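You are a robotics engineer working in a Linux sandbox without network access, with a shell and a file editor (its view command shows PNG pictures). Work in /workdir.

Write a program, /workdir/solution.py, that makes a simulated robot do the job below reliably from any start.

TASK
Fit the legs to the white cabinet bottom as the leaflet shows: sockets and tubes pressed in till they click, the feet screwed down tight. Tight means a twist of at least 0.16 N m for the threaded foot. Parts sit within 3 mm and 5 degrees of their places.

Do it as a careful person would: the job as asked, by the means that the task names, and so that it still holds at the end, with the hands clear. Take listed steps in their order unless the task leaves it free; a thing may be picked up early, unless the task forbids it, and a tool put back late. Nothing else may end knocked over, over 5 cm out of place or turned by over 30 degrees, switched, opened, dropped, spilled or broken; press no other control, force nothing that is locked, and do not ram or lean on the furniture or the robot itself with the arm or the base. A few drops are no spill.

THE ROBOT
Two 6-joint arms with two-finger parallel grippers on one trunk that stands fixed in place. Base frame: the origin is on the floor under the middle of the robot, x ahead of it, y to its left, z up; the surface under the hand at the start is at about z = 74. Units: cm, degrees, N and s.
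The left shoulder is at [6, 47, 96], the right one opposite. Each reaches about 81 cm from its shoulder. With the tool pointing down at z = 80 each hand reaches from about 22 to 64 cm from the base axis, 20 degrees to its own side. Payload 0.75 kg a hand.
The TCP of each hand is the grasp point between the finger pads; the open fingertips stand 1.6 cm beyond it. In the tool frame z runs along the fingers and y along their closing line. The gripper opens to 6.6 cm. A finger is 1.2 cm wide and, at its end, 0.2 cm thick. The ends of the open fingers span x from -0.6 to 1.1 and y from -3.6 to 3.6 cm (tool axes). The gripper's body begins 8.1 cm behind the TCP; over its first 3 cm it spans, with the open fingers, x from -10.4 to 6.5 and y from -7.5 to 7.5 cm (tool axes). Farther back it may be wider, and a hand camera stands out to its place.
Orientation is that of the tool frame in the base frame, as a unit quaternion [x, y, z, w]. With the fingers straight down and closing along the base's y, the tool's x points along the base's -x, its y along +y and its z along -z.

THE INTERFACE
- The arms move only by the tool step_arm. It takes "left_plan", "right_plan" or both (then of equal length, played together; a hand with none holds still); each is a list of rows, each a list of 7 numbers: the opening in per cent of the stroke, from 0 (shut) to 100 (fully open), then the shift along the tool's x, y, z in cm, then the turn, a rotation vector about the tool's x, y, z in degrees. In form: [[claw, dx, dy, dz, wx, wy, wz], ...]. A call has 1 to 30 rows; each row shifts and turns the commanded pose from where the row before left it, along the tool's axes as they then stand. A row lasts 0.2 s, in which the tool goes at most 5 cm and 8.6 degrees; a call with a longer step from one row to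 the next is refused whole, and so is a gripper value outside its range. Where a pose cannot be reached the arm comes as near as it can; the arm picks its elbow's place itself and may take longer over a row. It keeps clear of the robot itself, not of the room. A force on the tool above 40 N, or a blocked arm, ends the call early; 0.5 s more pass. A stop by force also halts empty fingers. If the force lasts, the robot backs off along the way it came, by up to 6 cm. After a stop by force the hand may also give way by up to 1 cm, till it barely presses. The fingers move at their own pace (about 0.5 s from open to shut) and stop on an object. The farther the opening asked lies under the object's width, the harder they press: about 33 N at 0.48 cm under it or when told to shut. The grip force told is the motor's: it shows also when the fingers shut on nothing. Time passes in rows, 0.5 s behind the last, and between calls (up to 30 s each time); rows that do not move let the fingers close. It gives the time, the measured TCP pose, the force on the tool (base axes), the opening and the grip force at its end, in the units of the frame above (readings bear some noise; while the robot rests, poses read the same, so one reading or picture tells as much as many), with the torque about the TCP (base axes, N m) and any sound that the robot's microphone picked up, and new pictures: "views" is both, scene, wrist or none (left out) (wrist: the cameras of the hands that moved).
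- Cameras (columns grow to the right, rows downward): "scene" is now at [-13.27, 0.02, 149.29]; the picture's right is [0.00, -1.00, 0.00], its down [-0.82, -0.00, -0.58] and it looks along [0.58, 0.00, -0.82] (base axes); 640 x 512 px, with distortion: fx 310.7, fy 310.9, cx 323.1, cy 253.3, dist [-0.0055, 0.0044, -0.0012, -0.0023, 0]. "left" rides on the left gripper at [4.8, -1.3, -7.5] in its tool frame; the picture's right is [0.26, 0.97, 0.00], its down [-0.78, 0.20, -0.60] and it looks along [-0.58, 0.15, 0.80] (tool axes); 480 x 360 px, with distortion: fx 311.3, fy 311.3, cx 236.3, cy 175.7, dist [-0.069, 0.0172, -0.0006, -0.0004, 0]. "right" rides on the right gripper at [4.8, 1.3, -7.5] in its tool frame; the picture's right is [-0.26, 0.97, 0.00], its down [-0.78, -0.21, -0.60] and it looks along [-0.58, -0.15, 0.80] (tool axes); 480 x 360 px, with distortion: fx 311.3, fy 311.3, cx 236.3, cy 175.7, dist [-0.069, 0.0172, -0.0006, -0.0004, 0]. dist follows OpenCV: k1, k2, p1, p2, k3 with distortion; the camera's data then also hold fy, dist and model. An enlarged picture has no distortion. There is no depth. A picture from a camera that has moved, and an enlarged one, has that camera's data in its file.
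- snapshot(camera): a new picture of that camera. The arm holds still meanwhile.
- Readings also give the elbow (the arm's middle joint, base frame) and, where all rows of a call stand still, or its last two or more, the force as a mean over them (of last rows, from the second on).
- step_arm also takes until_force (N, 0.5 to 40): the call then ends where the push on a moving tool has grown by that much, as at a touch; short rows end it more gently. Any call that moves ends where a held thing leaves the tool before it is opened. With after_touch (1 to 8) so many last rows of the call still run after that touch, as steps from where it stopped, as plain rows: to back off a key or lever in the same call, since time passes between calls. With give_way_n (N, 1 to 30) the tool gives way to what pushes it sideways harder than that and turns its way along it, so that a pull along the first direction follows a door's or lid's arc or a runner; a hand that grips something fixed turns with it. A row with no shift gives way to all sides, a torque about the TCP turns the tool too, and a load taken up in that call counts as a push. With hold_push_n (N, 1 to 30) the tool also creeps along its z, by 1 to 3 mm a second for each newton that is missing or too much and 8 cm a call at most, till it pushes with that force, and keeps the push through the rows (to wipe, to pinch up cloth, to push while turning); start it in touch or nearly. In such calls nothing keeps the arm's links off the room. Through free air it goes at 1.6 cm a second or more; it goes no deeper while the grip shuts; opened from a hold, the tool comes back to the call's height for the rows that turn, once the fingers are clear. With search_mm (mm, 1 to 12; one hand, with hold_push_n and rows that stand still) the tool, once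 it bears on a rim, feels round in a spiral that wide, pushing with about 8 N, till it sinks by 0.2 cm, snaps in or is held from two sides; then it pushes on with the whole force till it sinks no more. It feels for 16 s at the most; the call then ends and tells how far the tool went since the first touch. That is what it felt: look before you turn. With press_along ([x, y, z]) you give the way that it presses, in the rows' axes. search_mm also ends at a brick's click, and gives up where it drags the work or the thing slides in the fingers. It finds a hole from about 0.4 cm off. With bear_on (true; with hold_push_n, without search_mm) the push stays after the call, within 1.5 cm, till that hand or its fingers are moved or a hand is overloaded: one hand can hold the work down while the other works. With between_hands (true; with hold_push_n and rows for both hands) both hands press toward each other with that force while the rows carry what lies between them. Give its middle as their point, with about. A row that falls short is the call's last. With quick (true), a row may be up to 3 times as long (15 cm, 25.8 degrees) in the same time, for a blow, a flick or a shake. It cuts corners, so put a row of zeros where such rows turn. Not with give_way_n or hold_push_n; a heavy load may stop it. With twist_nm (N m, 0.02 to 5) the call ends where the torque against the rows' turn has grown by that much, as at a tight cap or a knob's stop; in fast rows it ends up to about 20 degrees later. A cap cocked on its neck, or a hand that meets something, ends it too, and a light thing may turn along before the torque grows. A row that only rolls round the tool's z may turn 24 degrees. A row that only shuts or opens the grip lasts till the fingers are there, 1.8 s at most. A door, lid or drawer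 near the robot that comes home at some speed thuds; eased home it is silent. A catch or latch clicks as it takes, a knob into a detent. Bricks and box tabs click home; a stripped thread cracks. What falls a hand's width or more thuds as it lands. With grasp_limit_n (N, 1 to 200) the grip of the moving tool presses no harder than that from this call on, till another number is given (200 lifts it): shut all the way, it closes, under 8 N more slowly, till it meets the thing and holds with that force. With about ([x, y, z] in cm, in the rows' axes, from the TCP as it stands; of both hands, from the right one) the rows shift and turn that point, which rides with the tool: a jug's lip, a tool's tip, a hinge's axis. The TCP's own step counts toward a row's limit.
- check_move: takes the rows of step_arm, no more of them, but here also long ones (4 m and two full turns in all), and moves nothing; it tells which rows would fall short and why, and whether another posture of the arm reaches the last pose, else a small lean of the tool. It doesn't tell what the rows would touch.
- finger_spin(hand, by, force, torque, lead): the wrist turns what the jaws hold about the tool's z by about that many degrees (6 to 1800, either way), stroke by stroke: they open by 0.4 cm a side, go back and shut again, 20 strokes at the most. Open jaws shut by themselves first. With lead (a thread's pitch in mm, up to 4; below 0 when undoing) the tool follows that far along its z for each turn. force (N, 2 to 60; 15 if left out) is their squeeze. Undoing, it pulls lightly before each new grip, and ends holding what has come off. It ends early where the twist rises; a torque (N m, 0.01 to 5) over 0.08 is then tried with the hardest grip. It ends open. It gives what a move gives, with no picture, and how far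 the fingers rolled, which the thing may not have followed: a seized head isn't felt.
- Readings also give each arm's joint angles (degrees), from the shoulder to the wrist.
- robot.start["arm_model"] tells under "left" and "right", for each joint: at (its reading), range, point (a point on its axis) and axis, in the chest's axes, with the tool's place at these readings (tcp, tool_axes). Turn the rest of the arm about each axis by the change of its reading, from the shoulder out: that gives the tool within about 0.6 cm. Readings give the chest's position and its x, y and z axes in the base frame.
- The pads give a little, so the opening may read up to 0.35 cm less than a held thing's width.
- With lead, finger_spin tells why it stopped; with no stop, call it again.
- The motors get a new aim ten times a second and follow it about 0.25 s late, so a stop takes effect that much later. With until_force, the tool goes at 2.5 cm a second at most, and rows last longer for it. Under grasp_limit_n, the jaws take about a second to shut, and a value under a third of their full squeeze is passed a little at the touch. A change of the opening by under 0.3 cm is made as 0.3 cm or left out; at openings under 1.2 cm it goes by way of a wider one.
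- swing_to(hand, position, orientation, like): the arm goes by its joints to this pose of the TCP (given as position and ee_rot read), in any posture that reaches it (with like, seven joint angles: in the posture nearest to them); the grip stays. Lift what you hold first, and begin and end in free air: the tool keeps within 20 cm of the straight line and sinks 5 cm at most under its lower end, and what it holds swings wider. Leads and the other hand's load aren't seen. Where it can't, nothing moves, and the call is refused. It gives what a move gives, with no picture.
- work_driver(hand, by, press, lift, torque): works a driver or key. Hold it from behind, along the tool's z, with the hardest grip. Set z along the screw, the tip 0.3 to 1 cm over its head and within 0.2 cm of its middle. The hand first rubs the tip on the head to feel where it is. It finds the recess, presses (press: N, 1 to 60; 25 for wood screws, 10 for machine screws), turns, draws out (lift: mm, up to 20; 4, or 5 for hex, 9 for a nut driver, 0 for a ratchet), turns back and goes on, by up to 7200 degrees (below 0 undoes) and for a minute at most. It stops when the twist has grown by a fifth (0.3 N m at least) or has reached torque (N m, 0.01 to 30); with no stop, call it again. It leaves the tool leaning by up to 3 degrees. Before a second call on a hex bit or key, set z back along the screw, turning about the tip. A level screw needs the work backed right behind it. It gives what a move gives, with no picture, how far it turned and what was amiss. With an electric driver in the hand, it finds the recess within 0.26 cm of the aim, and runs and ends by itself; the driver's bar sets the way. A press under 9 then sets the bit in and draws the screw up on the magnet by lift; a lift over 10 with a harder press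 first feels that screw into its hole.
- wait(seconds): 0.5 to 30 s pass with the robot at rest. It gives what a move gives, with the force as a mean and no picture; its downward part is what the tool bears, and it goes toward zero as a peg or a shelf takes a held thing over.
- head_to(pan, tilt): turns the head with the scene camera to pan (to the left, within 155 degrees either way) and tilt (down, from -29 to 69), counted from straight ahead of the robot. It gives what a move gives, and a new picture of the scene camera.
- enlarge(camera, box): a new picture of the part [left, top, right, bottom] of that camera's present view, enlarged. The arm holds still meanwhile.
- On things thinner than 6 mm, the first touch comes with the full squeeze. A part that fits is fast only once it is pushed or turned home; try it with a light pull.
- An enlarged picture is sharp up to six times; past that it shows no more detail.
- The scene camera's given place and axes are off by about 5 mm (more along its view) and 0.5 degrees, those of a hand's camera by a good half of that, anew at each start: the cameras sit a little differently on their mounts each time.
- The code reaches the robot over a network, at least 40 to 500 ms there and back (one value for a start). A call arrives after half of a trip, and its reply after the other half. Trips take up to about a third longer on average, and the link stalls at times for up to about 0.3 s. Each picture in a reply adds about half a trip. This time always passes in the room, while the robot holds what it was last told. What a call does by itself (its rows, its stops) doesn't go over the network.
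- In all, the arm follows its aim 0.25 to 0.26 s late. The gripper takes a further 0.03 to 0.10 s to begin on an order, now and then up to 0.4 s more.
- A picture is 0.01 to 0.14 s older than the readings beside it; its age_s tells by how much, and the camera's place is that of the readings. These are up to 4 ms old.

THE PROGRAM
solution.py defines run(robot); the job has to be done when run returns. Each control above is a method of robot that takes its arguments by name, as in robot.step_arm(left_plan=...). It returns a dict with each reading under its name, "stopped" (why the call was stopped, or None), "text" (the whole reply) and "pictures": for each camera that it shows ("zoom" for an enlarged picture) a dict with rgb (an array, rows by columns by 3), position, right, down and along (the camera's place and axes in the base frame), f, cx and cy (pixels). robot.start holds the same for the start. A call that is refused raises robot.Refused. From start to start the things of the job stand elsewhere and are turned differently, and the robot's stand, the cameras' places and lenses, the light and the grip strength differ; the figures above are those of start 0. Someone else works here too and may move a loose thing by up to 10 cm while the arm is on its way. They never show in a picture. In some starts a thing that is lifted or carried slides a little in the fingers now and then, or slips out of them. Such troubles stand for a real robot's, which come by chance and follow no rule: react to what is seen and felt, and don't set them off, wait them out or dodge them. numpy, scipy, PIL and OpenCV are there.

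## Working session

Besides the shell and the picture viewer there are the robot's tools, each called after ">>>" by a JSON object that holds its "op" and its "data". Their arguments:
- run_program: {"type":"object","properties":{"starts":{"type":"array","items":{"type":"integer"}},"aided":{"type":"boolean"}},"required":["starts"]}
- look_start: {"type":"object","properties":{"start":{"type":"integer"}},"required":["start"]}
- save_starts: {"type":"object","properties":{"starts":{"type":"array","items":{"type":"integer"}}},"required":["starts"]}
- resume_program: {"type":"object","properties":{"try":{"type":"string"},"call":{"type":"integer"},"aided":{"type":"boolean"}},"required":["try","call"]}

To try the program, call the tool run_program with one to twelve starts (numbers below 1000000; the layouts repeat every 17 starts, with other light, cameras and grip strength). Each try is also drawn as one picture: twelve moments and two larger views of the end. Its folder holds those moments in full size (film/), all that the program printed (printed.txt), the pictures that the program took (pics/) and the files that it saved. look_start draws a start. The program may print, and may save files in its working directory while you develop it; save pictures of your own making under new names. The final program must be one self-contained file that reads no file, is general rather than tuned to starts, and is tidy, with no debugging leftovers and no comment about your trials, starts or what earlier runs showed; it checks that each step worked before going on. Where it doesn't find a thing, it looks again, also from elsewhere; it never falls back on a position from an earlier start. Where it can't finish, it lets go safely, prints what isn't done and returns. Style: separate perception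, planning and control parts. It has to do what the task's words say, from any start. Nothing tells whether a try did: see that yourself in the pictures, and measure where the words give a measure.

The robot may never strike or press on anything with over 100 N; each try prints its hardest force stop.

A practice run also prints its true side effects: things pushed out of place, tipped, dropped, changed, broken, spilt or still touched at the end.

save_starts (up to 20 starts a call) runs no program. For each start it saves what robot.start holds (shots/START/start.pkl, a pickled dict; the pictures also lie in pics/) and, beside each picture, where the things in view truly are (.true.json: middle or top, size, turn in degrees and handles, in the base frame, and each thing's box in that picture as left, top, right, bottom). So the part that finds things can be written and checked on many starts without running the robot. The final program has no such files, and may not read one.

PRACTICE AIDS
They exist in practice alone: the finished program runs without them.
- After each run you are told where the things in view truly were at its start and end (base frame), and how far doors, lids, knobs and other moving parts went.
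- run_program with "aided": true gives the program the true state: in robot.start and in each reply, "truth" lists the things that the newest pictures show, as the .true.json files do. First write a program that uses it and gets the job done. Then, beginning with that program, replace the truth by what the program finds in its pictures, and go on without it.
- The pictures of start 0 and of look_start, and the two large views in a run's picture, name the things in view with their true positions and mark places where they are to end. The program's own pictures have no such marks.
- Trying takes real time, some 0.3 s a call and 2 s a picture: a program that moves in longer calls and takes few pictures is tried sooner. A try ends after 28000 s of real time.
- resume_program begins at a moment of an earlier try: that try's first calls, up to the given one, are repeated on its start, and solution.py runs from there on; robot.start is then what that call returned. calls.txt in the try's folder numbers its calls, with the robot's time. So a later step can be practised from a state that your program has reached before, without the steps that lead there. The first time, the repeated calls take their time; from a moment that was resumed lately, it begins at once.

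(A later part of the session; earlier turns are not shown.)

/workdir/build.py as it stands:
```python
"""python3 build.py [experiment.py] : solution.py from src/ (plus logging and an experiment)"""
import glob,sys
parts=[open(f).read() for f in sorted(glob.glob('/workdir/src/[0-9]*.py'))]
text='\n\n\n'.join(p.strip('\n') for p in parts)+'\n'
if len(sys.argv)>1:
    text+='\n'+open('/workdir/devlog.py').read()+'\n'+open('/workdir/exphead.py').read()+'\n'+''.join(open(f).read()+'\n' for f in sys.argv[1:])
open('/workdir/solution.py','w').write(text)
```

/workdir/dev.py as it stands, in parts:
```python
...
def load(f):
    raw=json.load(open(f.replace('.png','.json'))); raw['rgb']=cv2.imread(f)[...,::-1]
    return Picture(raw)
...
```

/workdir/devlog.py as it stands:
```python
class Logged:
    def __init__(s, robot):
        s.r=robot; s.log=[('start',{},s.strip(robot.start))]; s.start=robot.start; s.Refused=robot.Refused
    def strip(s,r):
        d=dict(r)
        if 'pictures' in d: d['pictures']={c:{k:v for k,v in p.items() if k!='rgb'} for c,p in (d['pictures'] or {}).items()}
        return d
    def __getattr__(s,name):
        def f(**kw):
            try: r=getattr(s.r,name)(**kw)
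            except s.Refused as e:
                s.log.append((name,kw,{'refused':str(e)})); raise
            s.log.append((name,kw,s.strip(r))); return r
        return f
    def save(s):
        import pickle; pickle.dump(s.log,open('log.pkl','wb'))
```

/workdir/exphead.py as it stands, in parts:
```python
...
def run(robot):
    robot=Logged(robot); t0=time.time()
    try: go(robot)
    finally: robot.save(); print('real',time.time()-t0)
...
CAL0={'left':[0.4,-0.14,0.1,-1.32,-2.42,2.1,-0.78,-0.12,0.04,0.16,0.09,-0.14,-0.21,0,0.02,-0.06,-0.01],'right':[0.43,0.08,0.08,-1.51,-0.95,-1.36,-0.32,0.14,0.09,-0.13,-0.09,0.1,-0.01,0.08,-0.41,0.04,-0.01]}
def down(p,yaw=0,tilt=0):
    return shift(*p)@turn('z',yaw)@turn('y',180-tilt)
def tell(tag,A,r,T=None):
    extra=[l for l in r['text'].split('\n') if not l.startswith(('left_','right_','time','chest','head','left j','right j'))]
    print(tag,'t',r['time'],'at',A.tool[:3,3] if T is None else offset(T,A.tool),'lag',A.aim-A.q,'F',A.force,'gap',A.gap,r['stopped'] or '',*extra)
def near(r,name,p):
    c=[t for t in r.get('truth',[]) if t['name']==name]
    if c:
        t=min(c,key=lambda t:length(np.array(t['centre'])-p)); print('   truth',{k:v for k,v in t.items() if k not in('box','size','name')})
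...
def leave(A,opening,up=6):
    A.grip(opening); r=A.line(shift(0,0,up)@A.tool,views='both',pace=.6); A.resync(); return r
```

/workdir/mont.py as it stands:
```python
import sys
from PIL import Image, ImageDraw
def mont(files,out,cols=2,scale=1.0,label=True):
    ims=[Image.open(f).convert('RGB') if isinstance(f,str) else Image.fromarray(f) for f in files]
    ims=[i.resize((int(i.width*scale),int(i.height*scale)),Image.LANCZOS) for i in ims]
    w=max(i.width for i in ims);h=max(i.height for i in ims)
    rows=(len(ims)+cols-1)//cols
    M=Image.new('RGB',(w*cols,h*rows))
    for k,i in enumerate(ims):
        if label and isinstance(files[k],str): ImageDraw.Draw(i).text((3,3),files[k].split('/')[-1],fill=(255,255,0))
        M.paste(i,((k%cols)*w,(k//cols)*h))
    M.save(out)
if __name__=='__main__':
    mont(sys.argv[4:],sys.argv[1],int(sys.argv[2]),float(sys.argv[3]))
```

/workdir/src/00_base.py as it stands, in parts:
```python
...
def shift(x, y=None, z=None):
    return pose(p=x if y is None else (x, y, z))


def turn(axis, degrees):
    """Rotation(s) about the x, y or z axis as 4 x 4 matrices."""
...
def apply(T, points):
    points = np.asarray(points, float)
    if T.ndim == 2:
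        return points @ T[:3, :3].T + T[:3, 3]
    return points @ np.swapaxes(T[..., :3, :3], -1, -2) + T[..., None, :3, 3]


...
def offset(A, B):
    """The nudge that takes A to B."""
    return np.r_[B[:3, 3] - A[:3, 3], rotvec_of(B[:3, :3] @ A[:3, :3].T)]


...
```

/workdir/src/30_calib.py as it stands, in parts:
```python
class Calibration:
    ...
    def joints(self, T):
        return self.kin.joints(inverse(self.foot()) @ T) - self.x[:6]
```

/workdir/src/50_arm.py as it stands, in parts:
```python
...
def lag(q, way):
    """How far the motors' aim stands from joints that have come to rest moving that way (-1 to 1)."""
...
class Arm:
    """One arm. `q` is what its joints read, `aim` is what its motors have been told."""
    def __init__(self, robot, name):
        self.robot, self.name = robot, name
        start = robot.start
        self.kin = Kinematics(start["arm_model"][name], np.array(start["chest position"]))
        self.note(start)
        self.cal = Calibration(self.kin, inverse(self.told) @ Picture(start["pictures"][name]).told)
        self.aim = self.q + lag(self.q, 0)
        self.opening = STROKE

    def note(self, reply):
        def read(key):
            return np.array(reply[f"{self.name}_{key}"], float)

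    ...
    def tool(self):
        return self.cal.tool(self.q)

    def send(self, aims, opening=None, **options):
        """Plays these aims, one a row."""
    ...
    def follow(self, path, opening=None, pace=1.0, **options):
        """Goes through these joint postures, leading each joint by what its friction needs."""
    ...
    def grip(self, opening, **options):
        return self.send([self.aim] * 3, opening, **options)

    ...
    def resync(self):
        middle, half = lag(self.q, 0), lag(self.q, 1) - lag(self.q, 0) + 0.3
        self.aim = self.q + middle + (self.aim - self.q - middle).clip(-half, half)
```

>>> {"op": "run_program", "data": {"starts": [0], "aided": true}}

```text
start 0: the program ran to its end; ended at 245 s after 76 calls; force stops 0; side effects: legs foot2 is still touched; picture: runs/013_start0/film.png
truly, at the start (base frame, cm): drilled cabinet bottom middle [51.0, 0.0, 74.9], turned -90.0 degrees; leg socket middle [50.4, 44.4, 76.6], turned -75.0 degrees; leg socket middle [50.5, 25.9, 77.4], turned -90.0 degrees; leg socket middle [63.3, 44.5, 76.0], turned -16.0 degrees; leg socket middle [49.6, 17.8, 75.8], turned 26.0 degrees; leg tube middle [59.5, 35.5, 78.9], turned -90.0 degrees; leg tube middle [59.4, -24.8, 78.9], turned -88.0 degrees; leg tube middle [59.5, 26.5, 78.9], turned -90.0 degrees; leg tube middle [52.0, -16.0, 75.8], turned 93.0 degrees; threaded foot middle [50.4, -24.5, 76.6], turned -88.0 degrees; threaded foot middle [46.9, -42.9, 75.5], turned 140.0 degrees; threaded foot middle [41.9, -24.8, 76.6], turned -88.0 degrees; threaded foot middle [55.4, -42.3, 75.5], turned 112.0 degrees; foot board middle [51.1, -29.6, 75.3], turned -88.0 degrees; socket board middle [51.0, 31.0, 75.3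], turned -90.0 degrees
truly, at the end (base frame, cm): drilled cabinet bottom middle [50.7, 0.2, 74.9], turned -89.0 degrees; leg socket middle [50.4, 44.4, 76.6], turned -75.0 degrees; leg socket middle [42.8, 9.1, 76.6], turned -89.0 degrees; leg socket middle [49.6, 17.8, 75.8], turned 26.0 degrees; leg tube middle [59.5, 35.5, 78.9], turned -90.0 degrees; leg tube middle [59.4, -24.8, 78.9], turned -88.0 degrees; leg tube middle [42.8, 9.1, 80.3], turned -114.0 degrees; leg tube middle [52.0, -16.0, 75.8], turned 93.0 degrees; threaded foot middle [50.4, -24.5, 76.6], turned -88.0 degrees; threaded foot middle [46.9, -42.9, 75.5], turned 140.0 degrees; threaded foot middle [42.8, 9.2, 85.2], turned 117.0 degrees; threaded foot middle [55.4, -42.3, 75.5], turned 112.0 degrees; socket board middle [51.0, 31.0, 75.3], turned -90.0 degrees; foot board middle [51.1, -29.6, 75.3], turned -88.0 degrees; leaflet middle [80.4, 13.6, 87.3], turned -103.0 degrees
F [1.5 2.2 2.3] gap 4.79 
   truth {'centre': [33.0, -2.0, 75.5], 'yaw': -43.0, 'tilt': 0, 'foot_top_z': [74.0, 77.0]}
grip t 88.4 at [ 0.12  0.15 -0.35  0.14  0.06  0.18] lag [ 0.   -0.7  -0.01 -0.16  0.03  0.26] F [-4.6  6.8  4.6] gap 4.79 
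hover t 95.9 at [-0.02  0.04  2.1   0.2   0.13 -0.04] lag [-0.13 -0.5   0.2   0.28 -0.41 -0.11] F [ 2.2 -2.   3.8] gap 4.79 
   truth {'centre': [43.4, 9.2, 86.3], 'yaw': -43.0, 'tilt': 0, 'foot_top_z': [84.8, 87.9]}
calls 64 H [[-1.0, -0.003, 0.002, -0.023], [-0.003, 1.0, 0.001, -0.19], [-0.002, 0.001, -1.0, 1.445], [0.0, 0.0, 0.0, 1.0]] c [43.2, 9.0, 76.6] aim [44.211, 41.32, 60.926, 1.543, 79.699, -2.316]
in t 96.9 at [ 0.02  0.03  1.57  0.2   0.12 -0.04] lag [-0.12 -0.6   0.32  0.29 -0.43 -0.02] F [ 1.6 -1.3  3. ] gap 4.79 
in t 97.9 at [-0.02 -0.03  1.38 -0.01  0.16 -0.08] lag [-0.09 -1.35  0.26  0.1  -0.39  0.16] F [ 4.3 -3.   1.2] gap 4.79 
in t 98.7 at [-0.03  0.01  1.21  0.06  0.01  0.15] lag [-0.11 -0.68  0.15 -0.04 -0.44  0.09] F [ 4.7 -4.3 10.3] gap 4.79 
in t 99.6 at [-0.02  0.    1.22 -0.09 -0.11  0.09] lag [-0.15  0.06  0.19  0.03 -0.58 -0.32] F [-7.4  6.1  7.8] gap 4.79 
in t 100.5 at [-0.02  0.    1.22 -0.07 -0.1   0.09] lag [-0.19  0.22  0.48  0.08 -1.06 -0.33] F [-8.8  8.1 12.1] gap 4.79 
   truth {'centre': [43.4, 9.1, 85.5], 'yaw': -43.0, 'tilt': 0, 'foot_top_z': [83.9, 87.0]}
calls 70
spin t 162.2 at [  -0.22   -0.1     0.11   -0.82    3.35 -173.87] lag [ -0.77  -1.81   2.03   1.04  -2.43 172.86] F [-1.3  2.8 -0.6] gap 6.6  fingers rolled: 169.0 strokes: 5
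[  44.94   44.11   60.42    0.33   79.62 -175.25]
   truth {'centre': [43.3, 9.1, 85.3], 'yaw': 150.0, 'tilt': 0, 'foot_top_z': [83.7, 86.8]}
spin t 217.1 at [  -0.47   -0.09   -2.03   -1.51    5.25 -174.31] lag [ -1.14  -3.84   1.57   1.55  -1.17 172.81] F [-6.1  7.1 -1.3] gap 4.11 the arm has no room for the strokes fingers rolled: 3.0 strokes: 3 stopped: the arm has no room for the strokes
[  45.31   46.14   60.88   -0.18   78.36 -175.19]
   truth {'centre': [42.8, 9.0, 85.3], 'yaw': 149.0, 'tilt': 0, 'foot_top_z': [83.7, 86.8]}
spin t 245.2 at [  -0.48    0.07   -2.12   -0.32    5.71 -154.85] lag [ -1.21  -3.94   1.54   2.04  -1.43 153.17] F [ 2.8 -3.8  0.3] gap 4.12 the arm has no room for the strokes fingers rolled: 33.0 strokes: 3 stopped: the arm has no room for the strokes
[  45.38   46.25   60.9    -0.67   78.62 -155.55]
   truth {'centre': [42.8, 9.2, 85.2], 'yaw': 117.0, 'tilt': 0, 'foot_top_z': [83.7, 86.8]}
real 291.0516748428345
```

```bash
cd /workdir && head -42 runs/013_start0/printed.txt | cut -c1-230; python3 mont.py v/a.png 4 0.7 runs/013_start0/pics/*left.png runs/013_start0/pics/*right.png
```

```text
grip t 7.8 at [ 0.09  0.11  0.06  0.18 -0.11  0.12] lag [ 0.12 -0.34  0.23  0.07 -0.34  0.11] F [ 7.3 -1.6 10.4] gap 4.08 
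hover t 14.2 at [-0.11 -0.08  1.67 -0.02  0.1  -0.09] lag [-0.07 -0.3   0.12  0.03 -0.38 -0.12] F [ 1.9 -1.4  4.1] gap 4.08 
in t 15.2 at [-0.01 -0.    0.3  -0.1   0.25 -0.31] lag [-0.09 -0.44  0.24 -0.38 -0.42  0.43] F [ 0.2 -1.4  3.6] gap 4.08 
press 5 t 16.3 at [-0.04  0.01  0.14 -0.04  0.04 -0.17] lag [-0.17  0.1   0.29 -0.34 -0.06  0.12] F [-1.9  0.8  9.3] gap 4.08 
press 10 t 17.3 at [-0.02  0.01  0.12 -0.03 -0.02 -0.19] lag [-0.17  0.67  0.59 -0.4  -0.06  0.11] F [ 6.6 -7.5 15.5] gap 4.08 
press 15 t 18.4 at [-0.02  0.02  0.11 -0.13 -0.17 -0.21] lag [-0.18  1.37  0.64 -0.52  0.19  0.11] F [ 6.7 -8.1 19.5] gap 4.08 
press 20 t 19.4 at [-0.02  0.02  0.12 -0.02 -0.29 -0.29] lag [-0.24  1.95  0.98 -0.47  0.15  0.06] F [-4.3  0.3 22.3] gap 4.08 
press 24 t 20.5 at [-0.02  0.03  0.11 -0.01 -0.28 -0.29] lag [-0.24  2.41  1.23 -0.52  0.09  0.06] F [ 0.2 -2.2 24.3] gap 4.08 
press 28 t 21.5 at [-0.04  0.02  0.02  0.11 -0.44 -0.38] lag [-0.33  2.81  1.4  -0.41  0.22 -0.04] F [ 6.1 -9.3 28.2] gap 4.08  heard: snap
   truth {'centre': [43.2, 9.0, 76.6], 'yaw': -90.0, 'tilt': 0, 'foot_top_z': [74.6, 78.5]}
grip t 35.8 at [-0.11 -0.04 -0.19 -0.02  0.13 -0.15] lag [ 0.04 -0.34 -0.37  0.07  0.07  0.04] F [ 6.1 -1.8  7.8] gap 3.25 
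hover t 42.8 at [-0.08  0.01  2.6   0.   -0.01 -0.05] lag [-0.22 -0.27 -0.23  0.05  0.03 -0.21] F [ 1.4 -2.4  3.3] gap 3.25 
   truth {'centre': [43.1, 8.9, 82.9], 'yaw': -115.0, 'tilt': 1, 'foot_top_z': [78.9, 86.9]}
in t 43.8 at [-0.05  0.04  1.82  0.   -0.01 -0.1 ] lag [-0.18 -0.32 -0.3   0.07  0.14 -0.13] F [ 1.4 -2.7  3.4] gap 3.25 
in t 44.8 at [ 0.03  0.05  1.39  0.06  0.02 -0.01] lag [-0.12 -0.44 -0.55  0.11 -0.15  0.05] F [-4.2  2.9  2.1] gap 3.25 
in t 45.6 at [-0.03  0.09  0.98 -0.06 -0.06 -0.01] lag [-0.03 -0.1  -0.39  0.15  0.09  0.18] F [ 1.5 -1.9  3.4] gap 3.25 
in t 46.5 at [-0.02  0.04  0.51 -0.12  0.08  0.2 ] lag [ 0.08 -0.23 -1.04 -0.   -0.12  0.19] F [-9.8 10.4  0. ] gap 3.25 
in t 47.4 at [ 0.08 -0.04  0.14 -0.08 -0.28 -0.03] lag [ 0.14 -0.25 -0.54 -0.03 -0.17  0.02] F [-5.6  6.2  4.6] gap 3.25 
in t 48.2 at [ 0.07 -0.02  0.09 -0.23 -0.4  -0.02] lag [ 0.11  0.14 -0.03  0.29 -0.15 -0.08] F [ 8.2 -5.5 15.2] gap 3.25 
press 5 t 49.2 at [ 0.08 -0.02  0.09 -0.26 -0.45 -0.02] lag [ 0.11  0.75  0.22  0.16 -0.12 -0.08] F [ 3.1 -2.4 17.6] gap 3.25 
press 10 t 50.3 at [ 0.05  0.09 -0.   -0.31 -0.61  0.04] lag [ 0.15  1.57 -0.09  0.09  0.37 -0.14] F [ 0.3  2.2 16.8] gap 3.25  heard: snap
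   truth {'centre': [43.2, 9.0, 80.3], 'yaw': -115.0, 'tilt': 0, 'foot_top_z': [76.3, 84.3]}
   truth {'centre': [43.2, 9.0, 76.6], 'yaw': -90.0, 'tilt': 0, 'foot_top_z': [74.6, 78.5]}
grip t 63.7 at [-0.01  0.01 -0.02 -0.14 -0.11  0.5 ] lag [ 0.06 -0.29  0.07  0.06 -0.18  0.1 ] F [ 3.5  2.5 10.9] gap 4.79 
hover t 70.8 at [ 0.04 -0.08  0.98 -0.2   0.14  0.07] lag [-0.08 -0.46  0.26  0.19 -0.55 -0.04] F [0.6 1.3 3.1] gap 4.79 
put t 71.8 at [ 0.04 -0.1   0.05 -0.13  0.09  0.07] lag [ 0.12 -0.31  0.09  0.15 -0.45  0.41] F [1.5 2.2 2.3] gap 4.79 
   truth {'centre': [33.0, -2.0, 75.5], 'yaw': -43.0, 'tilt': 0, 'foot_top_z': [74.0, 77.0]}
grip t 88.4 at [ 0.12  0.15 -0.35  0.14  0.06  0.18] lag [ 0.   -0.7  -0.01 -0.16  0.03  0.26] F [-4.6  6.8  4.6] gap 4.79 
hover t 95.9 at [-0.02  0.04  2.1   0.2   0.13 -0.04] lag [-0.13 -0.5   0.2   0.28 -0.41 -0.11] F [ 2.2 -2.   3.8] gap 4.79 
   truth {'centre': [43.4, 9.2, 86.3], 'yaw': -43.0, 'tilt': 0, 'foot_top_z': [84.8, 87.9]}
calls 64 H [[-1.0, -0.003, 0.002, -0.023], [-0.003, 1.0, 0.001, -0.19], [-0.002, 0.001, -1.0, 1.445], [0.0, 0.0, 0.0, 1.0]] c [43.2, 9.0, 76.6] aim [44.211, 41.32, 60.926, 1.543, 79.699, -2.316]
in t 96.9 at [ 0.02  0.03  1.57  0.2   0.12 -0.04] lag [-0.12 -0.6   0.32  0.29 -0.43 -0.02] F [ 1.6 -1.3  3. ] gap 4.79 
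in t 97.9 at [-0.02 -0.03  1.38 -0.01  0.16 -0.08] lag [-0.09 -1.35  0.26  0.1  -0.39  0.16] F [ 4.3 -3.   1.2] gap 4.79 
in t 98.7 at [-0.03  0.01  1.21  0.06  0.01  0.15] lag [-0.11 -0.68  0.15 -0.04 -0.44  0.09] F [ 4.7 -4.3 10.3] gap 4.79 
in t 99.6 at [-0.02  0.    1.22 -0.09 -0.11  0.09] lag [-0.15  0.06  0.19  0.03 -0.58 -0.32] F [-7.4  6.1  7.8] gap 4.79 
in t 100.5 at [-0.02  0.    1.22 -0.07 -0.1   0.09] lag [-0.19  0.22  0.48  0.08 -1.06 -0.33] F [-8.8  8.1 12.1] gap 4.79 
   truth {'centre': [43.4, 9.1, 85.5], 'yaw': -43.0, 'tilt': 0, 'foot_top_z': [83.9, 87.0]}
calls 70
spin t 162.2 at [  -0.22   -0.1     0.11   -0.82    3.35 -173.87] lag [ -0.77  -1.81   2.03   1.04  -2.43 172.86] F [-1.3  2.8 -0.6] gap 6.6  fingers rolled: 169.0 strokes: 5
[  44.94   44.11   60.42    0.33   79.62 -175.25]
   truth {'centre': [43.3, 9.1, 85.3], 'yaw': 150.0, 'tilt': 0, 'foot_top_z': [83.7, 86.8]}
spin t 217.1 at [  -0.47   -0.09   -2.03   -1.51    5.25 -174.31] lag [ -1.14  -3.84   1.57   1.55  -1.17 172.81] F [-6.1  7.1 -1.3] gap 4.11 the arm has no room for the strokes fingers rolled: 3.0 strokes: 3 stopped: the arm has 
```

View /workdir/v/a.png

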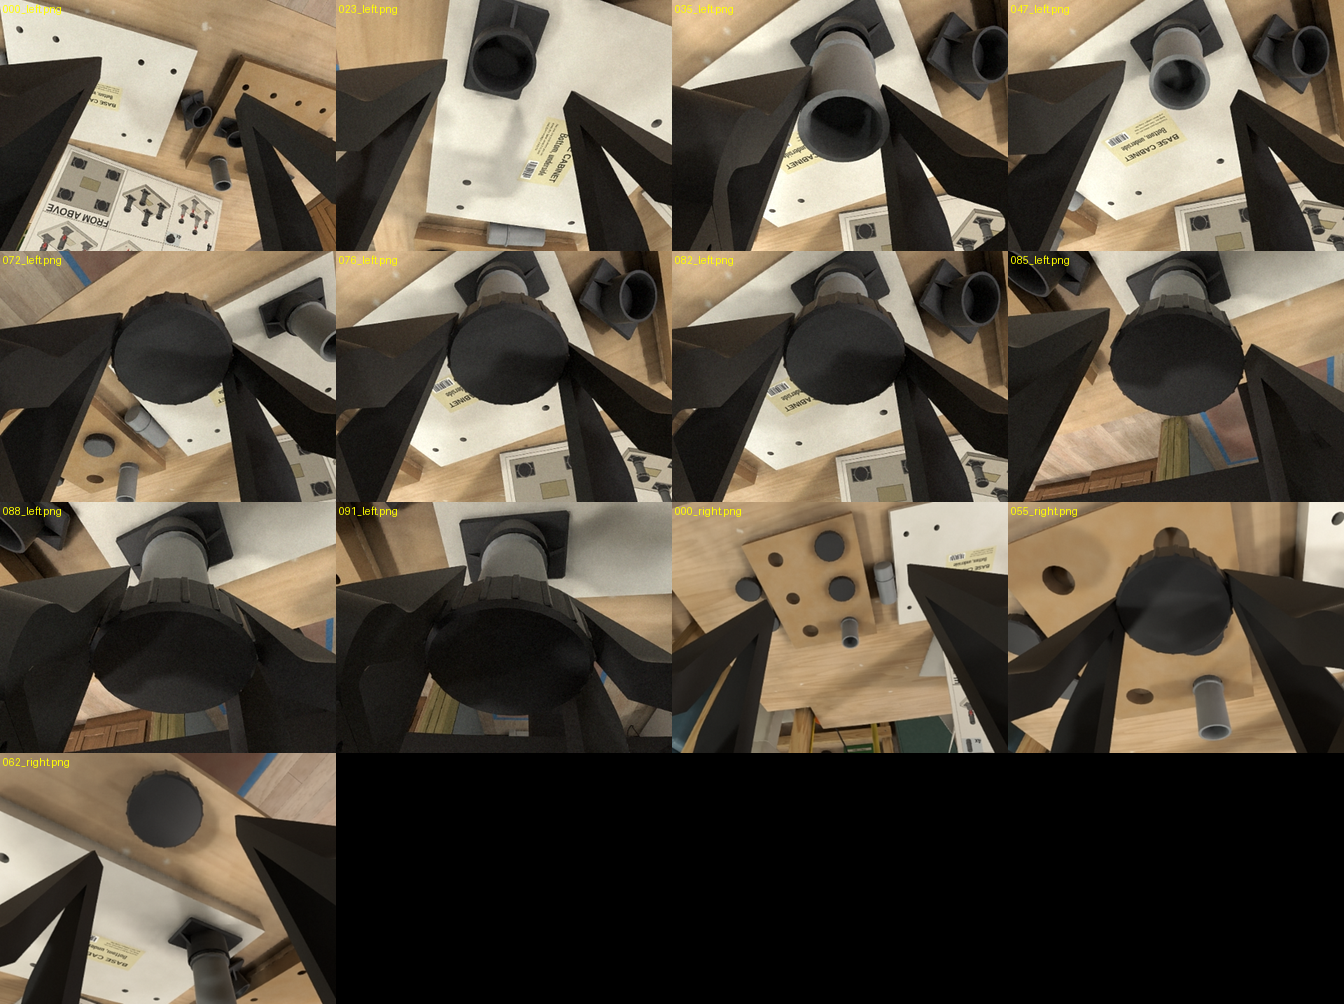

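```bash
cd /workdir && cat > exp/e14.py <<'EOF'
def go(robot):
    A=Arm(robot,'left'); A.cal.x=np.array(CAL0['left'])
    A.aim=np.array([44.211, 41.32, 60.926, 1.543, 79.699, -2.316]) if False else A.q+np.array([-0.19,0.22,0.48,0.08,-1.06,-0.33])
    A.opening=0
    A.send([A.q+lag(A.q,np.array([0,1,0,0,0,0]))]*2)
    A.grip(6.6)
    c=np.array([43.2,9.0]); z=85.5+1.55
    def at(yaw,z): return down((c[0],c[1],z),yaw)
    def arc(a,b,z,**kw):
        return A.follow([A.cal.joints(at(y,z)) for y in np.linspace(a,b,int(abs(a-b)/5)+2)],**kw)
    arc(-45,100,z)
    for i in range(8):
        tell('grip',A,A.grip(0),at(100,z))
        for a in range(100,-180,-70):
            r=arc(a,a-70,z,twist_nm=.3); print('  ',a-70,offset(at(a-70,z),A.tool),'tq',A.torque,'F',A.force,r['stopped'],r.get('heard'))
            if r['stopped']: break
        print(r['text'] if r['stopped'] else '')
        near(robot.snapshot(camera='left'),'threaded foot',A.tool[:3,3])
        if r['stopped']: break
        A.grip(6.6); z-=.25; arc(-180,100,z)
    print('calls',len(robot.log)-1)
    for k in range(6):
        r=A.note(robot.step_arm(left_plan=[[0,0,0,0,0,0,1.0]]+[[0,0,0,0,0,0,0]]*2)); print(k,A.q,A.torque,r.get('heard'))
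    near(robot.snapshot(camera='left'),'threaded foot',A.tool[:3,3])
    A.resync(); leave(A,6.6)
EOF
python3 build.py exp/e14.py; python3 - <<'EOF'
import pickle
L=pickle.load(open('/workdir/runs/013_start0/log.pkl','rb'))
print(L[70][2].keys())
EOF
sed -i 's/        start = robot.start\n//' src/50_arm.py; grep -n "arm_model" -n src/50_arm.py
```

```text
dict_keys(['stopped', 'text', 'time', 'left_position', 'left_ee_rot', 'left_force', 'left_mean force', 'left_wrist_torque', 'left_finger_gap', 'left_finger_force', 'left_joint angles', 'left_elbow', 'right_position', 'right_ee_rot', 'right_force', 'right_mean force', 'right_wrist_torque', 'right_finger_gap', 'right_finger_force', 'right_joint angles', 'right_elbow', "left joints allow a turn about the tool's z of", 'chest position', 'chest axes', 'head pan, tilt', 'truth', 'pictures'])
27:        self.kin = Kinematics(start["arm_model"][name], np.array(start["chest position"]))
```

```bash
cd /workdir && python3 - <<'EOF'
import pickle
s=open('src/50_arm.py').read()
s=s.replace('''        self.robot, self.name = robot, name
''','''        self.robot, self.name = robot, name
        start = robot.start
''')
open('src/50_arm.py','w').write(s)
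L=pickle.load(open('/workdir/runs/013_start0/log.pkl','rb'))
m=L[0][2]['arm_model']
e=open('exphead.py').read()
e=e.replace("    robot=Logged(robot); t0=time.time()\n","""    if 'arm_model' not in robot.start or set(robot.start.get('pictures') or {})!={'scene','left','right'}:
        robot.start['arm_model']=MODEL; robot.start['pictures']={c:robot.snapshot(camera=c)['pictures'][c] for c in ('scene','left','right')}
    robot=Logged(robot); t0=time.time()
""")
e+='MODEL='+repr(m)+'\n'
open('exphead.py','w').write(e)
EOF
python3 build.py exp/e14.py
```

```text
(no output)
```

>>> {"op": "resume_program", "data": {"try": "013_start0", "call": 70, "aided": true}}

```text
start 0: the program ran to its end; ended at 220 s after 48 calls; force stops 0; side effects: none; picture: runs/014_start0/film.png
truly, at the start (base frame, cm): drilled cabinet bottom middle [51.0, 0.0, 74.9], turned -90.0 degrees; leg socket middle [50.4, 44.4, 76.6], turned -75.0 degrees; leg socket middle [50.5, 25.9, 77.4], turned -90.0 degrees; leg socket middle [63.3, 44.5, 76.0], turned -16.0 degrees; leg socket middle [49.6, 17.8, 75.8], turned 26.0 degrees; leg tube middle [59.5, 35.5, 78.9], turned -90.0 degrees; leg tube middle [59.4, -24.8, 78.9], turned -88.0 degrees; leg tube middle [59.5, 26.5, 78.9], turned -90.0 degrees; leg tube middle [52.0, -16.0, 75.8], turned 93.0 degrees; threaded foot middle [50.4, -24.5, 76.6], turned -88.0 degrees; threaded foot middle [46.9, -42.9, 75.5], turned 140.0 degrees; threaded foot middle [41.9, -24.8, 76.6], turned -88.0 degrees; threaded foot middle [55.4, -42.3, 75.5], turned 112.0 degrees; foot board middle [51.1, -29.6, 75.3], turned -88.0 degrees; socket board middle [51.0, 31.0, 75.3], turned -90.0 degrees
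truly, at the end (base frame, cm): drilled cabinet bottom middle [49.3, -0.7, 74.9], turned -101.0 degrees; leg socket middle [50.4, 44.4, 76.6], turned -75.0 degrees; leg socket middle [43.5, 9.6, 76.6], turned -101.0 degrees; leg socket middle [63.3, 44.5, 76.0], turned -16.0 degrees; leg socket middle [49.6, 17.8, 75.8], turned 26.0 degrees; leg tube middle [59.5, 35.5, 78.9], turned -90.0 degrees; leg tube middle [59.4, -24.8, 78.9], turned -88.0 degrees; leg tube middle [43.5, 9.6, 80.3], turned -126.0 degrees; leg tube middle [51.3, -17.8, 75.8], turned 89.0 degrees; threaded foot middle [50.4, -24.5, 76.6], turned -88.0 degrees; threaded foot middle [46.9, -42.9, 75.5], turned 140.0 degrees; threaded foot middle [43.5, 9.6, 84.3], turned -54.0 degrees; threaded foot middle [55.4, -42.3, 75.5], turned 112.0 degrees; socket board middle [51.0, 31.0, 75.3], turned -90.0 degrees; foot board middle [51.1, -29.6, 75.3], turned -88.0 degrees; leaflet middle [80.4, 13.6, 87.3], turned -103.0 degrees
.8] None None
   -110 [-0.09  0.03 -0.05  0.16  0.07  0.64] tq [0.47 0.33 0.  ] F [-0.6  0.9 -5. ] None None
   -180 [ 0.05  0.06 -0.25  0.08  0.14  0.82] tq [0.21 0.24 0.08] F [-2.4  3.5 -4.2] None None

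   truth {'centre': [43.0, 9.1, 84.9], 'yaw': -159.0, 'tilt': 0, 'foot_top_z': [83.3, 86.4]}
grip t 194.2 at [-0.2  -0.03 -0.15 -0.02  0.    0.17] lag [-0.08 -2.39 -0.63  0.06  0.22 -0.05] F [ 7.7 -8.   0. ] gap 4.85 
   30 [ 0.07  0.13 -0.13  0.18  0.05  0.31] tq [-0.51 -0.38  0.07] F [-6.6  7.3 -0.9] None None
   -40 [-0.07 -0.03 -0.12  0.04  0.23  0.19] tq [-0.09 -0.2   0.02] F [-8.5  9.2 -2.1] None None
   -110 [ 0.01  0.09 -0.15  0.26 -0.07  0.39] tq [0.3  0.55 0.04] F [ 5.2 -5.7 -1.2] None None
   -180 [ 0.16  0.35 -0.17  0.4  -0.02 26.27] tq [-0.02 -0.02 -0.14] F [-1.   0.5  0.2] stopped in row 9 (left hand): the torque grew by the amount asked; the commanded pose is now the measured one None
time: 209.0
left_position: [43.52, 9.95, 86.2]
left_ee_rot: [0.976, 0.216, -0.021, -0.014]
left_force: [-1.0, 0.5, 0.2]
left_wrist_torque: [-0.02, -0.02, -0.14]
left_finger_gap: 4.85
left_finger_force: 33.0
left_joint angles: [44.2, 42.7, 0.0, 62.6, 1.1, 77.4, -111.2]
left_elbow: [23.71, 29.81, 114.01]
right_position: [34.61, -30.13, 100.43]
right_ee_rot: [-0.155, 0.988, 0.015, -0.01]
right_force: [0.0, 0.1, -0.6]
right_wrist_torque: [0.01, -0.01, -0.01]
right_finger_gap: 6.59
right_finger_force: 0.0
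right_joint angles: [29.3, -3.7, 0.0, 105.2, 2.0, 79.1, 11.1]
right_elbow: [9.51, -45.09, 126.3]
left joints allow a turn about the tool's z of: [60.0, -280.0]
chest position: [0.01, 0.01, 95.99]
chest axes: [[1.0, 0.0, -0.0001], [0.0, 1.0, 0.0], [0.0001, 0.0, 1.0]]
head pan, tilt: [0.2, 54.8]
stopped in row 9 (left hand): the torque grew by the amount asked; the commanded pose is now the measured one
   truth {'centre': [43.1, 9.3, 84.5], 'yaw': -53.0, 'tilt': 1, 'foot_top_z': [82.9, 86.0]}
calls 36
0 [  44.27   42.68   62.55    1.13   77.5  -111.18] [-0.21 -0.17  0.05] None
1 [  44.17   42.71   62.55    1.25   77.47 -111.58] [0.2  0.07 0.29] None
2 [  44.13   42.74   62.5     1.2    77.51 -111.79] [-0.4  -0.2   0.55] None
3 [  43.9    42.73   62.7     1.29   77.19 -112.5 ] [-0.04  0.09  0.59] None
4 [  43.89   42.76   62.66    1.24   77.2  -112.57] [-0.53 -0.25  0.8 ] None
5 [  43.71   42.76   62.66    1.24   77.2  -113.46] [-0.13 -0.1   0.89] None
   truth {'centre': [43.5, 9.6, 84.3], 'yaw': -54.0, 'tilt': 0, 'foot_top_z': [82.8, 85.9]}
real 182.3889501094818
```

```bash
cd /workdir && head -24 runs/014_start0/printed.txt | cut -c1-200; cat runs/014_start0/calls.txt | sed -n '70,90p' | tr '\n' ';'; python3 - <<'EOF'
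import pickle
L=pickle.load(open('/workdir/runs/014_start0/log.pkl','rb'))
for n,k,r in L:
    if n=='snapshot' or 'truth' in r and r.get('pictures'): print(r.get('time'),[(t['centre'],t['yaw']) for t in r['truth'] if t['name'].startswith('drill')])
EOF
```

```text
grip t 112.2 at [-0.03 -0.06 -0.24  0.3   0.18  0.3 ] lag [ 0.06 -0.81 -0.44  0.19 -0.02 -0.14] F [-0.6  1.5  3. ] gap 4.83 
   30 [-0.12  0.02 -0.31  0.12  0.25 -0.01] tq [ 0.09 -0.18  0.05] F [ 7.2 -8.2 -5. ] None None
   -40 [-0.03  0.11 -0.15  0.26  0.28  0.28] tq [-0.05  0.    0.1 ] F [-1.9  2.3 -8.6] None None
   -110 [ 0.14  0.04 -0.05  0.06 -0.18  0.41] tq [0.19 0.37 0.11] F [-2.8  3.2 -9.4] None None
   -180 [-0.16  0.05 -0.42 -0.05  0.27  0.26] tq [-0.01  0.15  0.06] F [ 4.7 -4.4 -8. ] None None

   truth {'centre': [42.9, 9.1, 85.3], 'yaw': 38.0, 'tilt': 0, 'foot_top_z': [83.7, 86.8]}
grip t 138.4 at [-0.03 -0.08  0.13 -0.14 -0.25  0.1 ] lag [-0.03 -1.52 -0.53 -0.1  -0.05  0.05] F [ 4.2 -4.5  2.1] gap 4.82 
   30 [ 0.02 -0.06  0.04 -0.09  0.07  0.45] tq [-0.46 -0.35  0.08] F [-1.1 -0.3  8.3] None None
   -40 [ 0.02  0.22 -0.01 -0.    0.05  0.9 ] tq [-0.83  0.21  0.08] F [-5.2  6.1  1.3] None None
   -110 [ 0.28  0.29 -0.1   0.56 -0.09  0.35] tq [0.05 0.09 0.09] F [-5.3  7.   1. ] None None
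   -180 [-0.1   0.03 -0.2  -0.07 -0.12 -0.05] tq [ 0.04 -0.45  0.02] F [ 4.3 -2.2 -5.2] None None

   truth {'centre': [42.8, 9.1, 84.8], 'yaw': 119.0, 'tilt': 0, 'foot_top_z': [83.3, 86.4]}
grip t 166.1 at [-0.09 -0.18 -0.3   0.07  0.4   0.28] lag [-0.09 -0.95 -0.29 -0.02 -0.02 -0.05] F [-9.8  9.5 -0.2] gap 4.79 
   30 [-0.01  0.32 -0.36  0.25  0.14  0.58] tq [0.16 0.2  0.08] F [ 9.2 -8.4 -1.8] None None
   -40 [-0.15  0.14 -0.16  0.38  0.16  0.32] tq [-0.09 -0.08  0.06] F [-8.6  8.3 -4.8] None None
   -110 [-0.09  0.03 -0.05  0.16  0.07  0.64] tq [0.47 0.33 0.  ] F [-0.6  0.9 -5. ] None None
   -180 [ 0.05  0.06 -0.25  0.08  0.14  0.82] tq [0.21 0.24 0.08] F [-2.4  3.5 -4.2] None None

   truth {'centre': [43.0, 9.1, 84.9], 'yaw': -159.0, 'tilt': 0, 'foot_top_z': [83.3, 86.4]}
grip t 194.2 at [-0.2  -0.03 -0.15 -0.02  0.    0.17] lag [-0.08 -2.39 -0.63  0.06  0.22 -0.05] F [ 7.7 -8.   0. ] gap 4.85 
   30 [ 0.07  0.13 -0.13  0.18  0.05  0.31] tq [-0.51 -0.38  0.07] F [-6.6  7.3 -0.9] None None
   -40 [-0.07 -0.03 -0.12  0.04  0.23  0.19] tq [-0.09 -0.2   0.02] F [-8.5  9.2 -2.1] None None
70 101.3 s step_arm;71 101.6 s snapshot;72 101.8 s snapshot;73 102.0 s snapshot;74 103.2 s step_arm;75 104.6 s step_arm;76 110.3 s step_arm;77 112.2 s step_arm;78 115.2 s step_arm;79 118.3 s step_arm;80 121.3 s step_arm;81 124.4 s step_arm;82 124.5 s snapshot;83 126.0 s step_arm;84 132.7 s step_arm;85 136.9 s step_arm;86 138.4 s step_arm;87 142.2 s step_arm;88 145.3 s step_arm;89 148.3 s step_arm;90 151.9 s step_arm;101.3 [([51.1, 0.1, 74.9], -90.0)]
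None [([50.8, 0.2, 75.0], -90.0)]
None [([50.6, 0.1, 74.9], -90.0)]
None [([50.6, 0.1, 75.1], -91.0)]
None [([49.3, -0.9, 75.0], -100.0)]
None [([49.3, -0.7, 75.0], -101.0)]
220.1 [([49.3, -0.7, 74.9], -101.0)]
```

View /workdir/runs/014_start0/film.png

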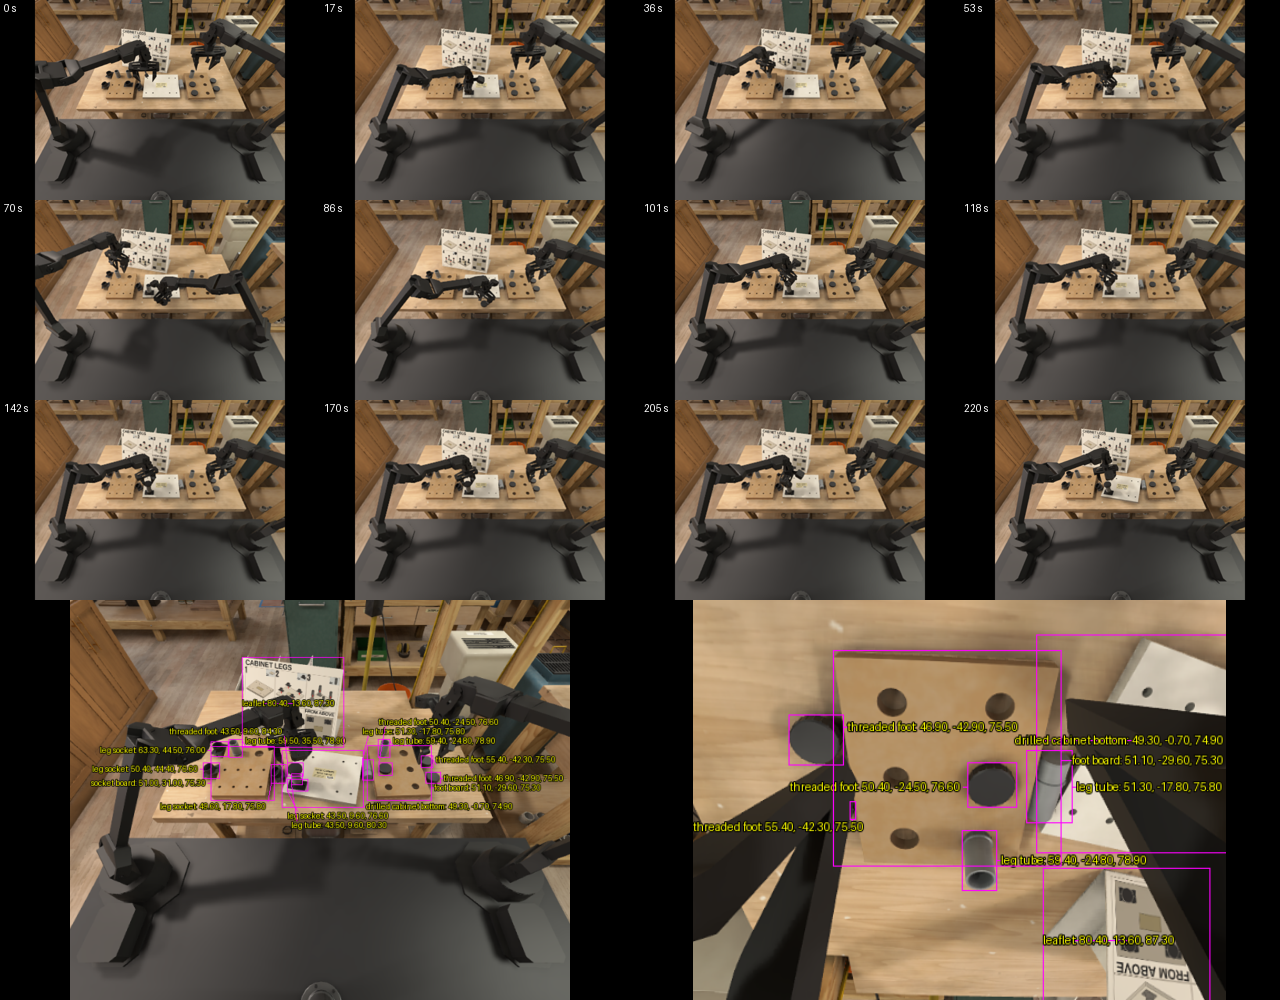

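```bash
cd /workdir && cat > lay.py <<'EOF'
from dev import *
def truth(n):
    out={}
    for f in glob.glob(f'/workdir/shots/{n}/pics/*.true.json'):
        for t in json.load(open(f))['things']: out[t['name'],tuple(t['centre'])]=t
    return list(out.values())
if __name__=='__main__':
  for n in range(17):
    T=truth(n); p=[t for t in T if t['name'].startswith('drill')][0]; P=shift(*p['centre'])@turn('z',p['yaw'])
    d=lambda c:(round(float(np.hypot(c[0]-6,c[1]-47))),round(float(np.hypot(c[0]-6,c[1]+47))))
    s=sorted([d(apply(P,(x,y,0))) for x in(-9,9) for y in(-7.8,7.8)])
    print(n,p['centre'][:2],p['yaw'],'sites',s,'| S',[(d(t['centre'])[0],t['tilt']) for t in T if 'leg socket'==t['name']],'T',[(min(d(t['centre'])),t['tilt']) for t in T if 'leg tube'==t['name']],'F',[(d(t['centre'])[1],t['tilt']) for t in T if 'threaded foot'==t['name']])
EOF
python3 lay.py | sed 's/, /,/g'
```

```text
0 [51.0,0.0] -90.0 sites [(53,67),(65,77),(67,53),(77,65)] | S [(44,15),(49,0),(57,0),(52,31)] T [(55,0),(58,0),(57,0),(55,92)] F [(50,0),(41,0),(42,0),(50,0)]
1 [46.0,-5.0] -90.0 sites [(54,60),(64,70),(69,46),(77,58)] | S [(38,0),(47,31),(30,0),(36,0)] T [(59,92),(61,92),(45,92),(47,92)] F [(43,0),(51,0),(35,0),(32,51)]
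2 [51.0,10.0] -90.0 sites [(47,76),(59,61),(60,85),(70,71)] | S [(51,31),(46,0),(36,0),(39,0)] T [(54,0),(58,92),(60,92),(58,0)] F [(48,0),(54,0),(66,22),(42,0)]
3 [43.7,1.6] 1.0 sites [(47,63),(60,73),(61,50),(71,62)] | S [(59,31),(51,31),(46,31),(39,31)] T [(50,0),(56,0),(53,92),(49,92)] F [(48,0),(28,51),(48,52),(37,21)]
4 [45.9,-4.6] -88.0 sites [(53,60),(64,70),(69,46),(77,59)] | S [(37,0),(57,31),(29,0),(44,31)] T [(57,92),(51,92),(43,92)] F [(33,51),(37,0),(36,52),(44,52)]
5 [56.0,0.0] -90.0 sites [(57,70),(69,80),(70,57),(80,69)] | S [(50,31),(62,31),(40,31),(45,31)] T [(58,92),(56,92),(62,0),(59,0)] F [(55,52),(39,0),(46,0),(47,0)]
6 [54.4,-9.8] -4.0 sites [(63,61),(75,49),(76,73),(87,64)] | S [(53,95),(65,31),(39,31),(71,31)] T [(52,92),(54,92),(64,0),(59,0)] F [(52,0),(50,0),(37,0),(41,0)]
7 [46.0,-10.0] -90.0 sites [(58,56),(68,66),(73,43),(81,55)] | S [(46,31),(50,0),(33,31),(49,0)] T [(57,92),(48,92),(57,0),(43,92)] F [(31,0),(57,51),(33,0),(56,51)]
8 [46.0,0.0] -90.0 sites [(50,65),(61,74),(65,50),(74,61)] | S [(53,31),(44,0),(32,0),(36,0)] T [(44,92),(26,92),(55,92),(50,0)] F [(61,51),(51,0),(43,24),(33,0)]
9 [46.0,-10.0] -90.0 sites [(58,56),(68,66),(73,43),(81,55)] | S [(31,0),(50,0),(42,31),(45,0)] T [(53,0),(50,0),(63,92),(46,92)] F [(51,51),(29,51),(35,51),(37,51)]
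10 [51.3,5.6] 15.0 sites [(50,67),(61,81),(64,58),(73,73)] | S [(53,31),(47,0),(32,0),(39,0)] T [(45,92),(64,92),(60,92),(51,92)] F [(39,0),(45,51),(32,52),(40,0)]
11 [46.0,0.0] -90.0 sites [(50,65),(61,74),(65,50),(74,61)] | S [(39,0),(48,31),(45,31),(38,31)] T [(48,0),(42,92),(51,0),(53,92)] F [(54,51),(41,0),(46,52),(30,0)]
12 [50.0,-10.1] -91.0 sites [(60,59),(71,69),(75,46),(84,59)] | S [(57,14),(67,31),(45,31),(37,31)] T [(60,92),(53,92),(62,0),(59,92)] F [(46,0),(61,51),(39,0),(50,51)]
13 [45.4,11.1] -91.0 sites [(42,74),(55,58),(55,82),(65,68)] | S [(33,31),(47,6),(33,0),(32,0)] T [(49,0),(56,0),(56,92),(52,0)] F [(37,0),(44,0),(42,0),(56,23)]
14 [46.0,-5.0] -90.0 sites [(54,60),(64,70),(69,46),(77,58)] | S [(43,0),(60,31),(27,31),(42,31)] T [(50,92),(39,92),(52,92),(49,0)] F [(48,51),(29,0),(41,0),(52,51)]
15 [51.0,-10.0] -90.0 sites [(61,59),(71,70),(76,47),(85,60)] | S [(45,31),(54,0),(33,31),(56,93)] T [(56,92),(61,92),(65,92),(54,0)] F [(51,0),(45,0),(49,23),(30,52)]
16 [50.5,5.3] 177.0 sites [(49,70),(60,57),(64,80),(73,69)] | S [(52,0),(46,0),(26,31),(60,31)] T [(49,0),(52,92),(36,92),(54,0)] F [(44,0),(58,0),(44,0),(36,52)]
```

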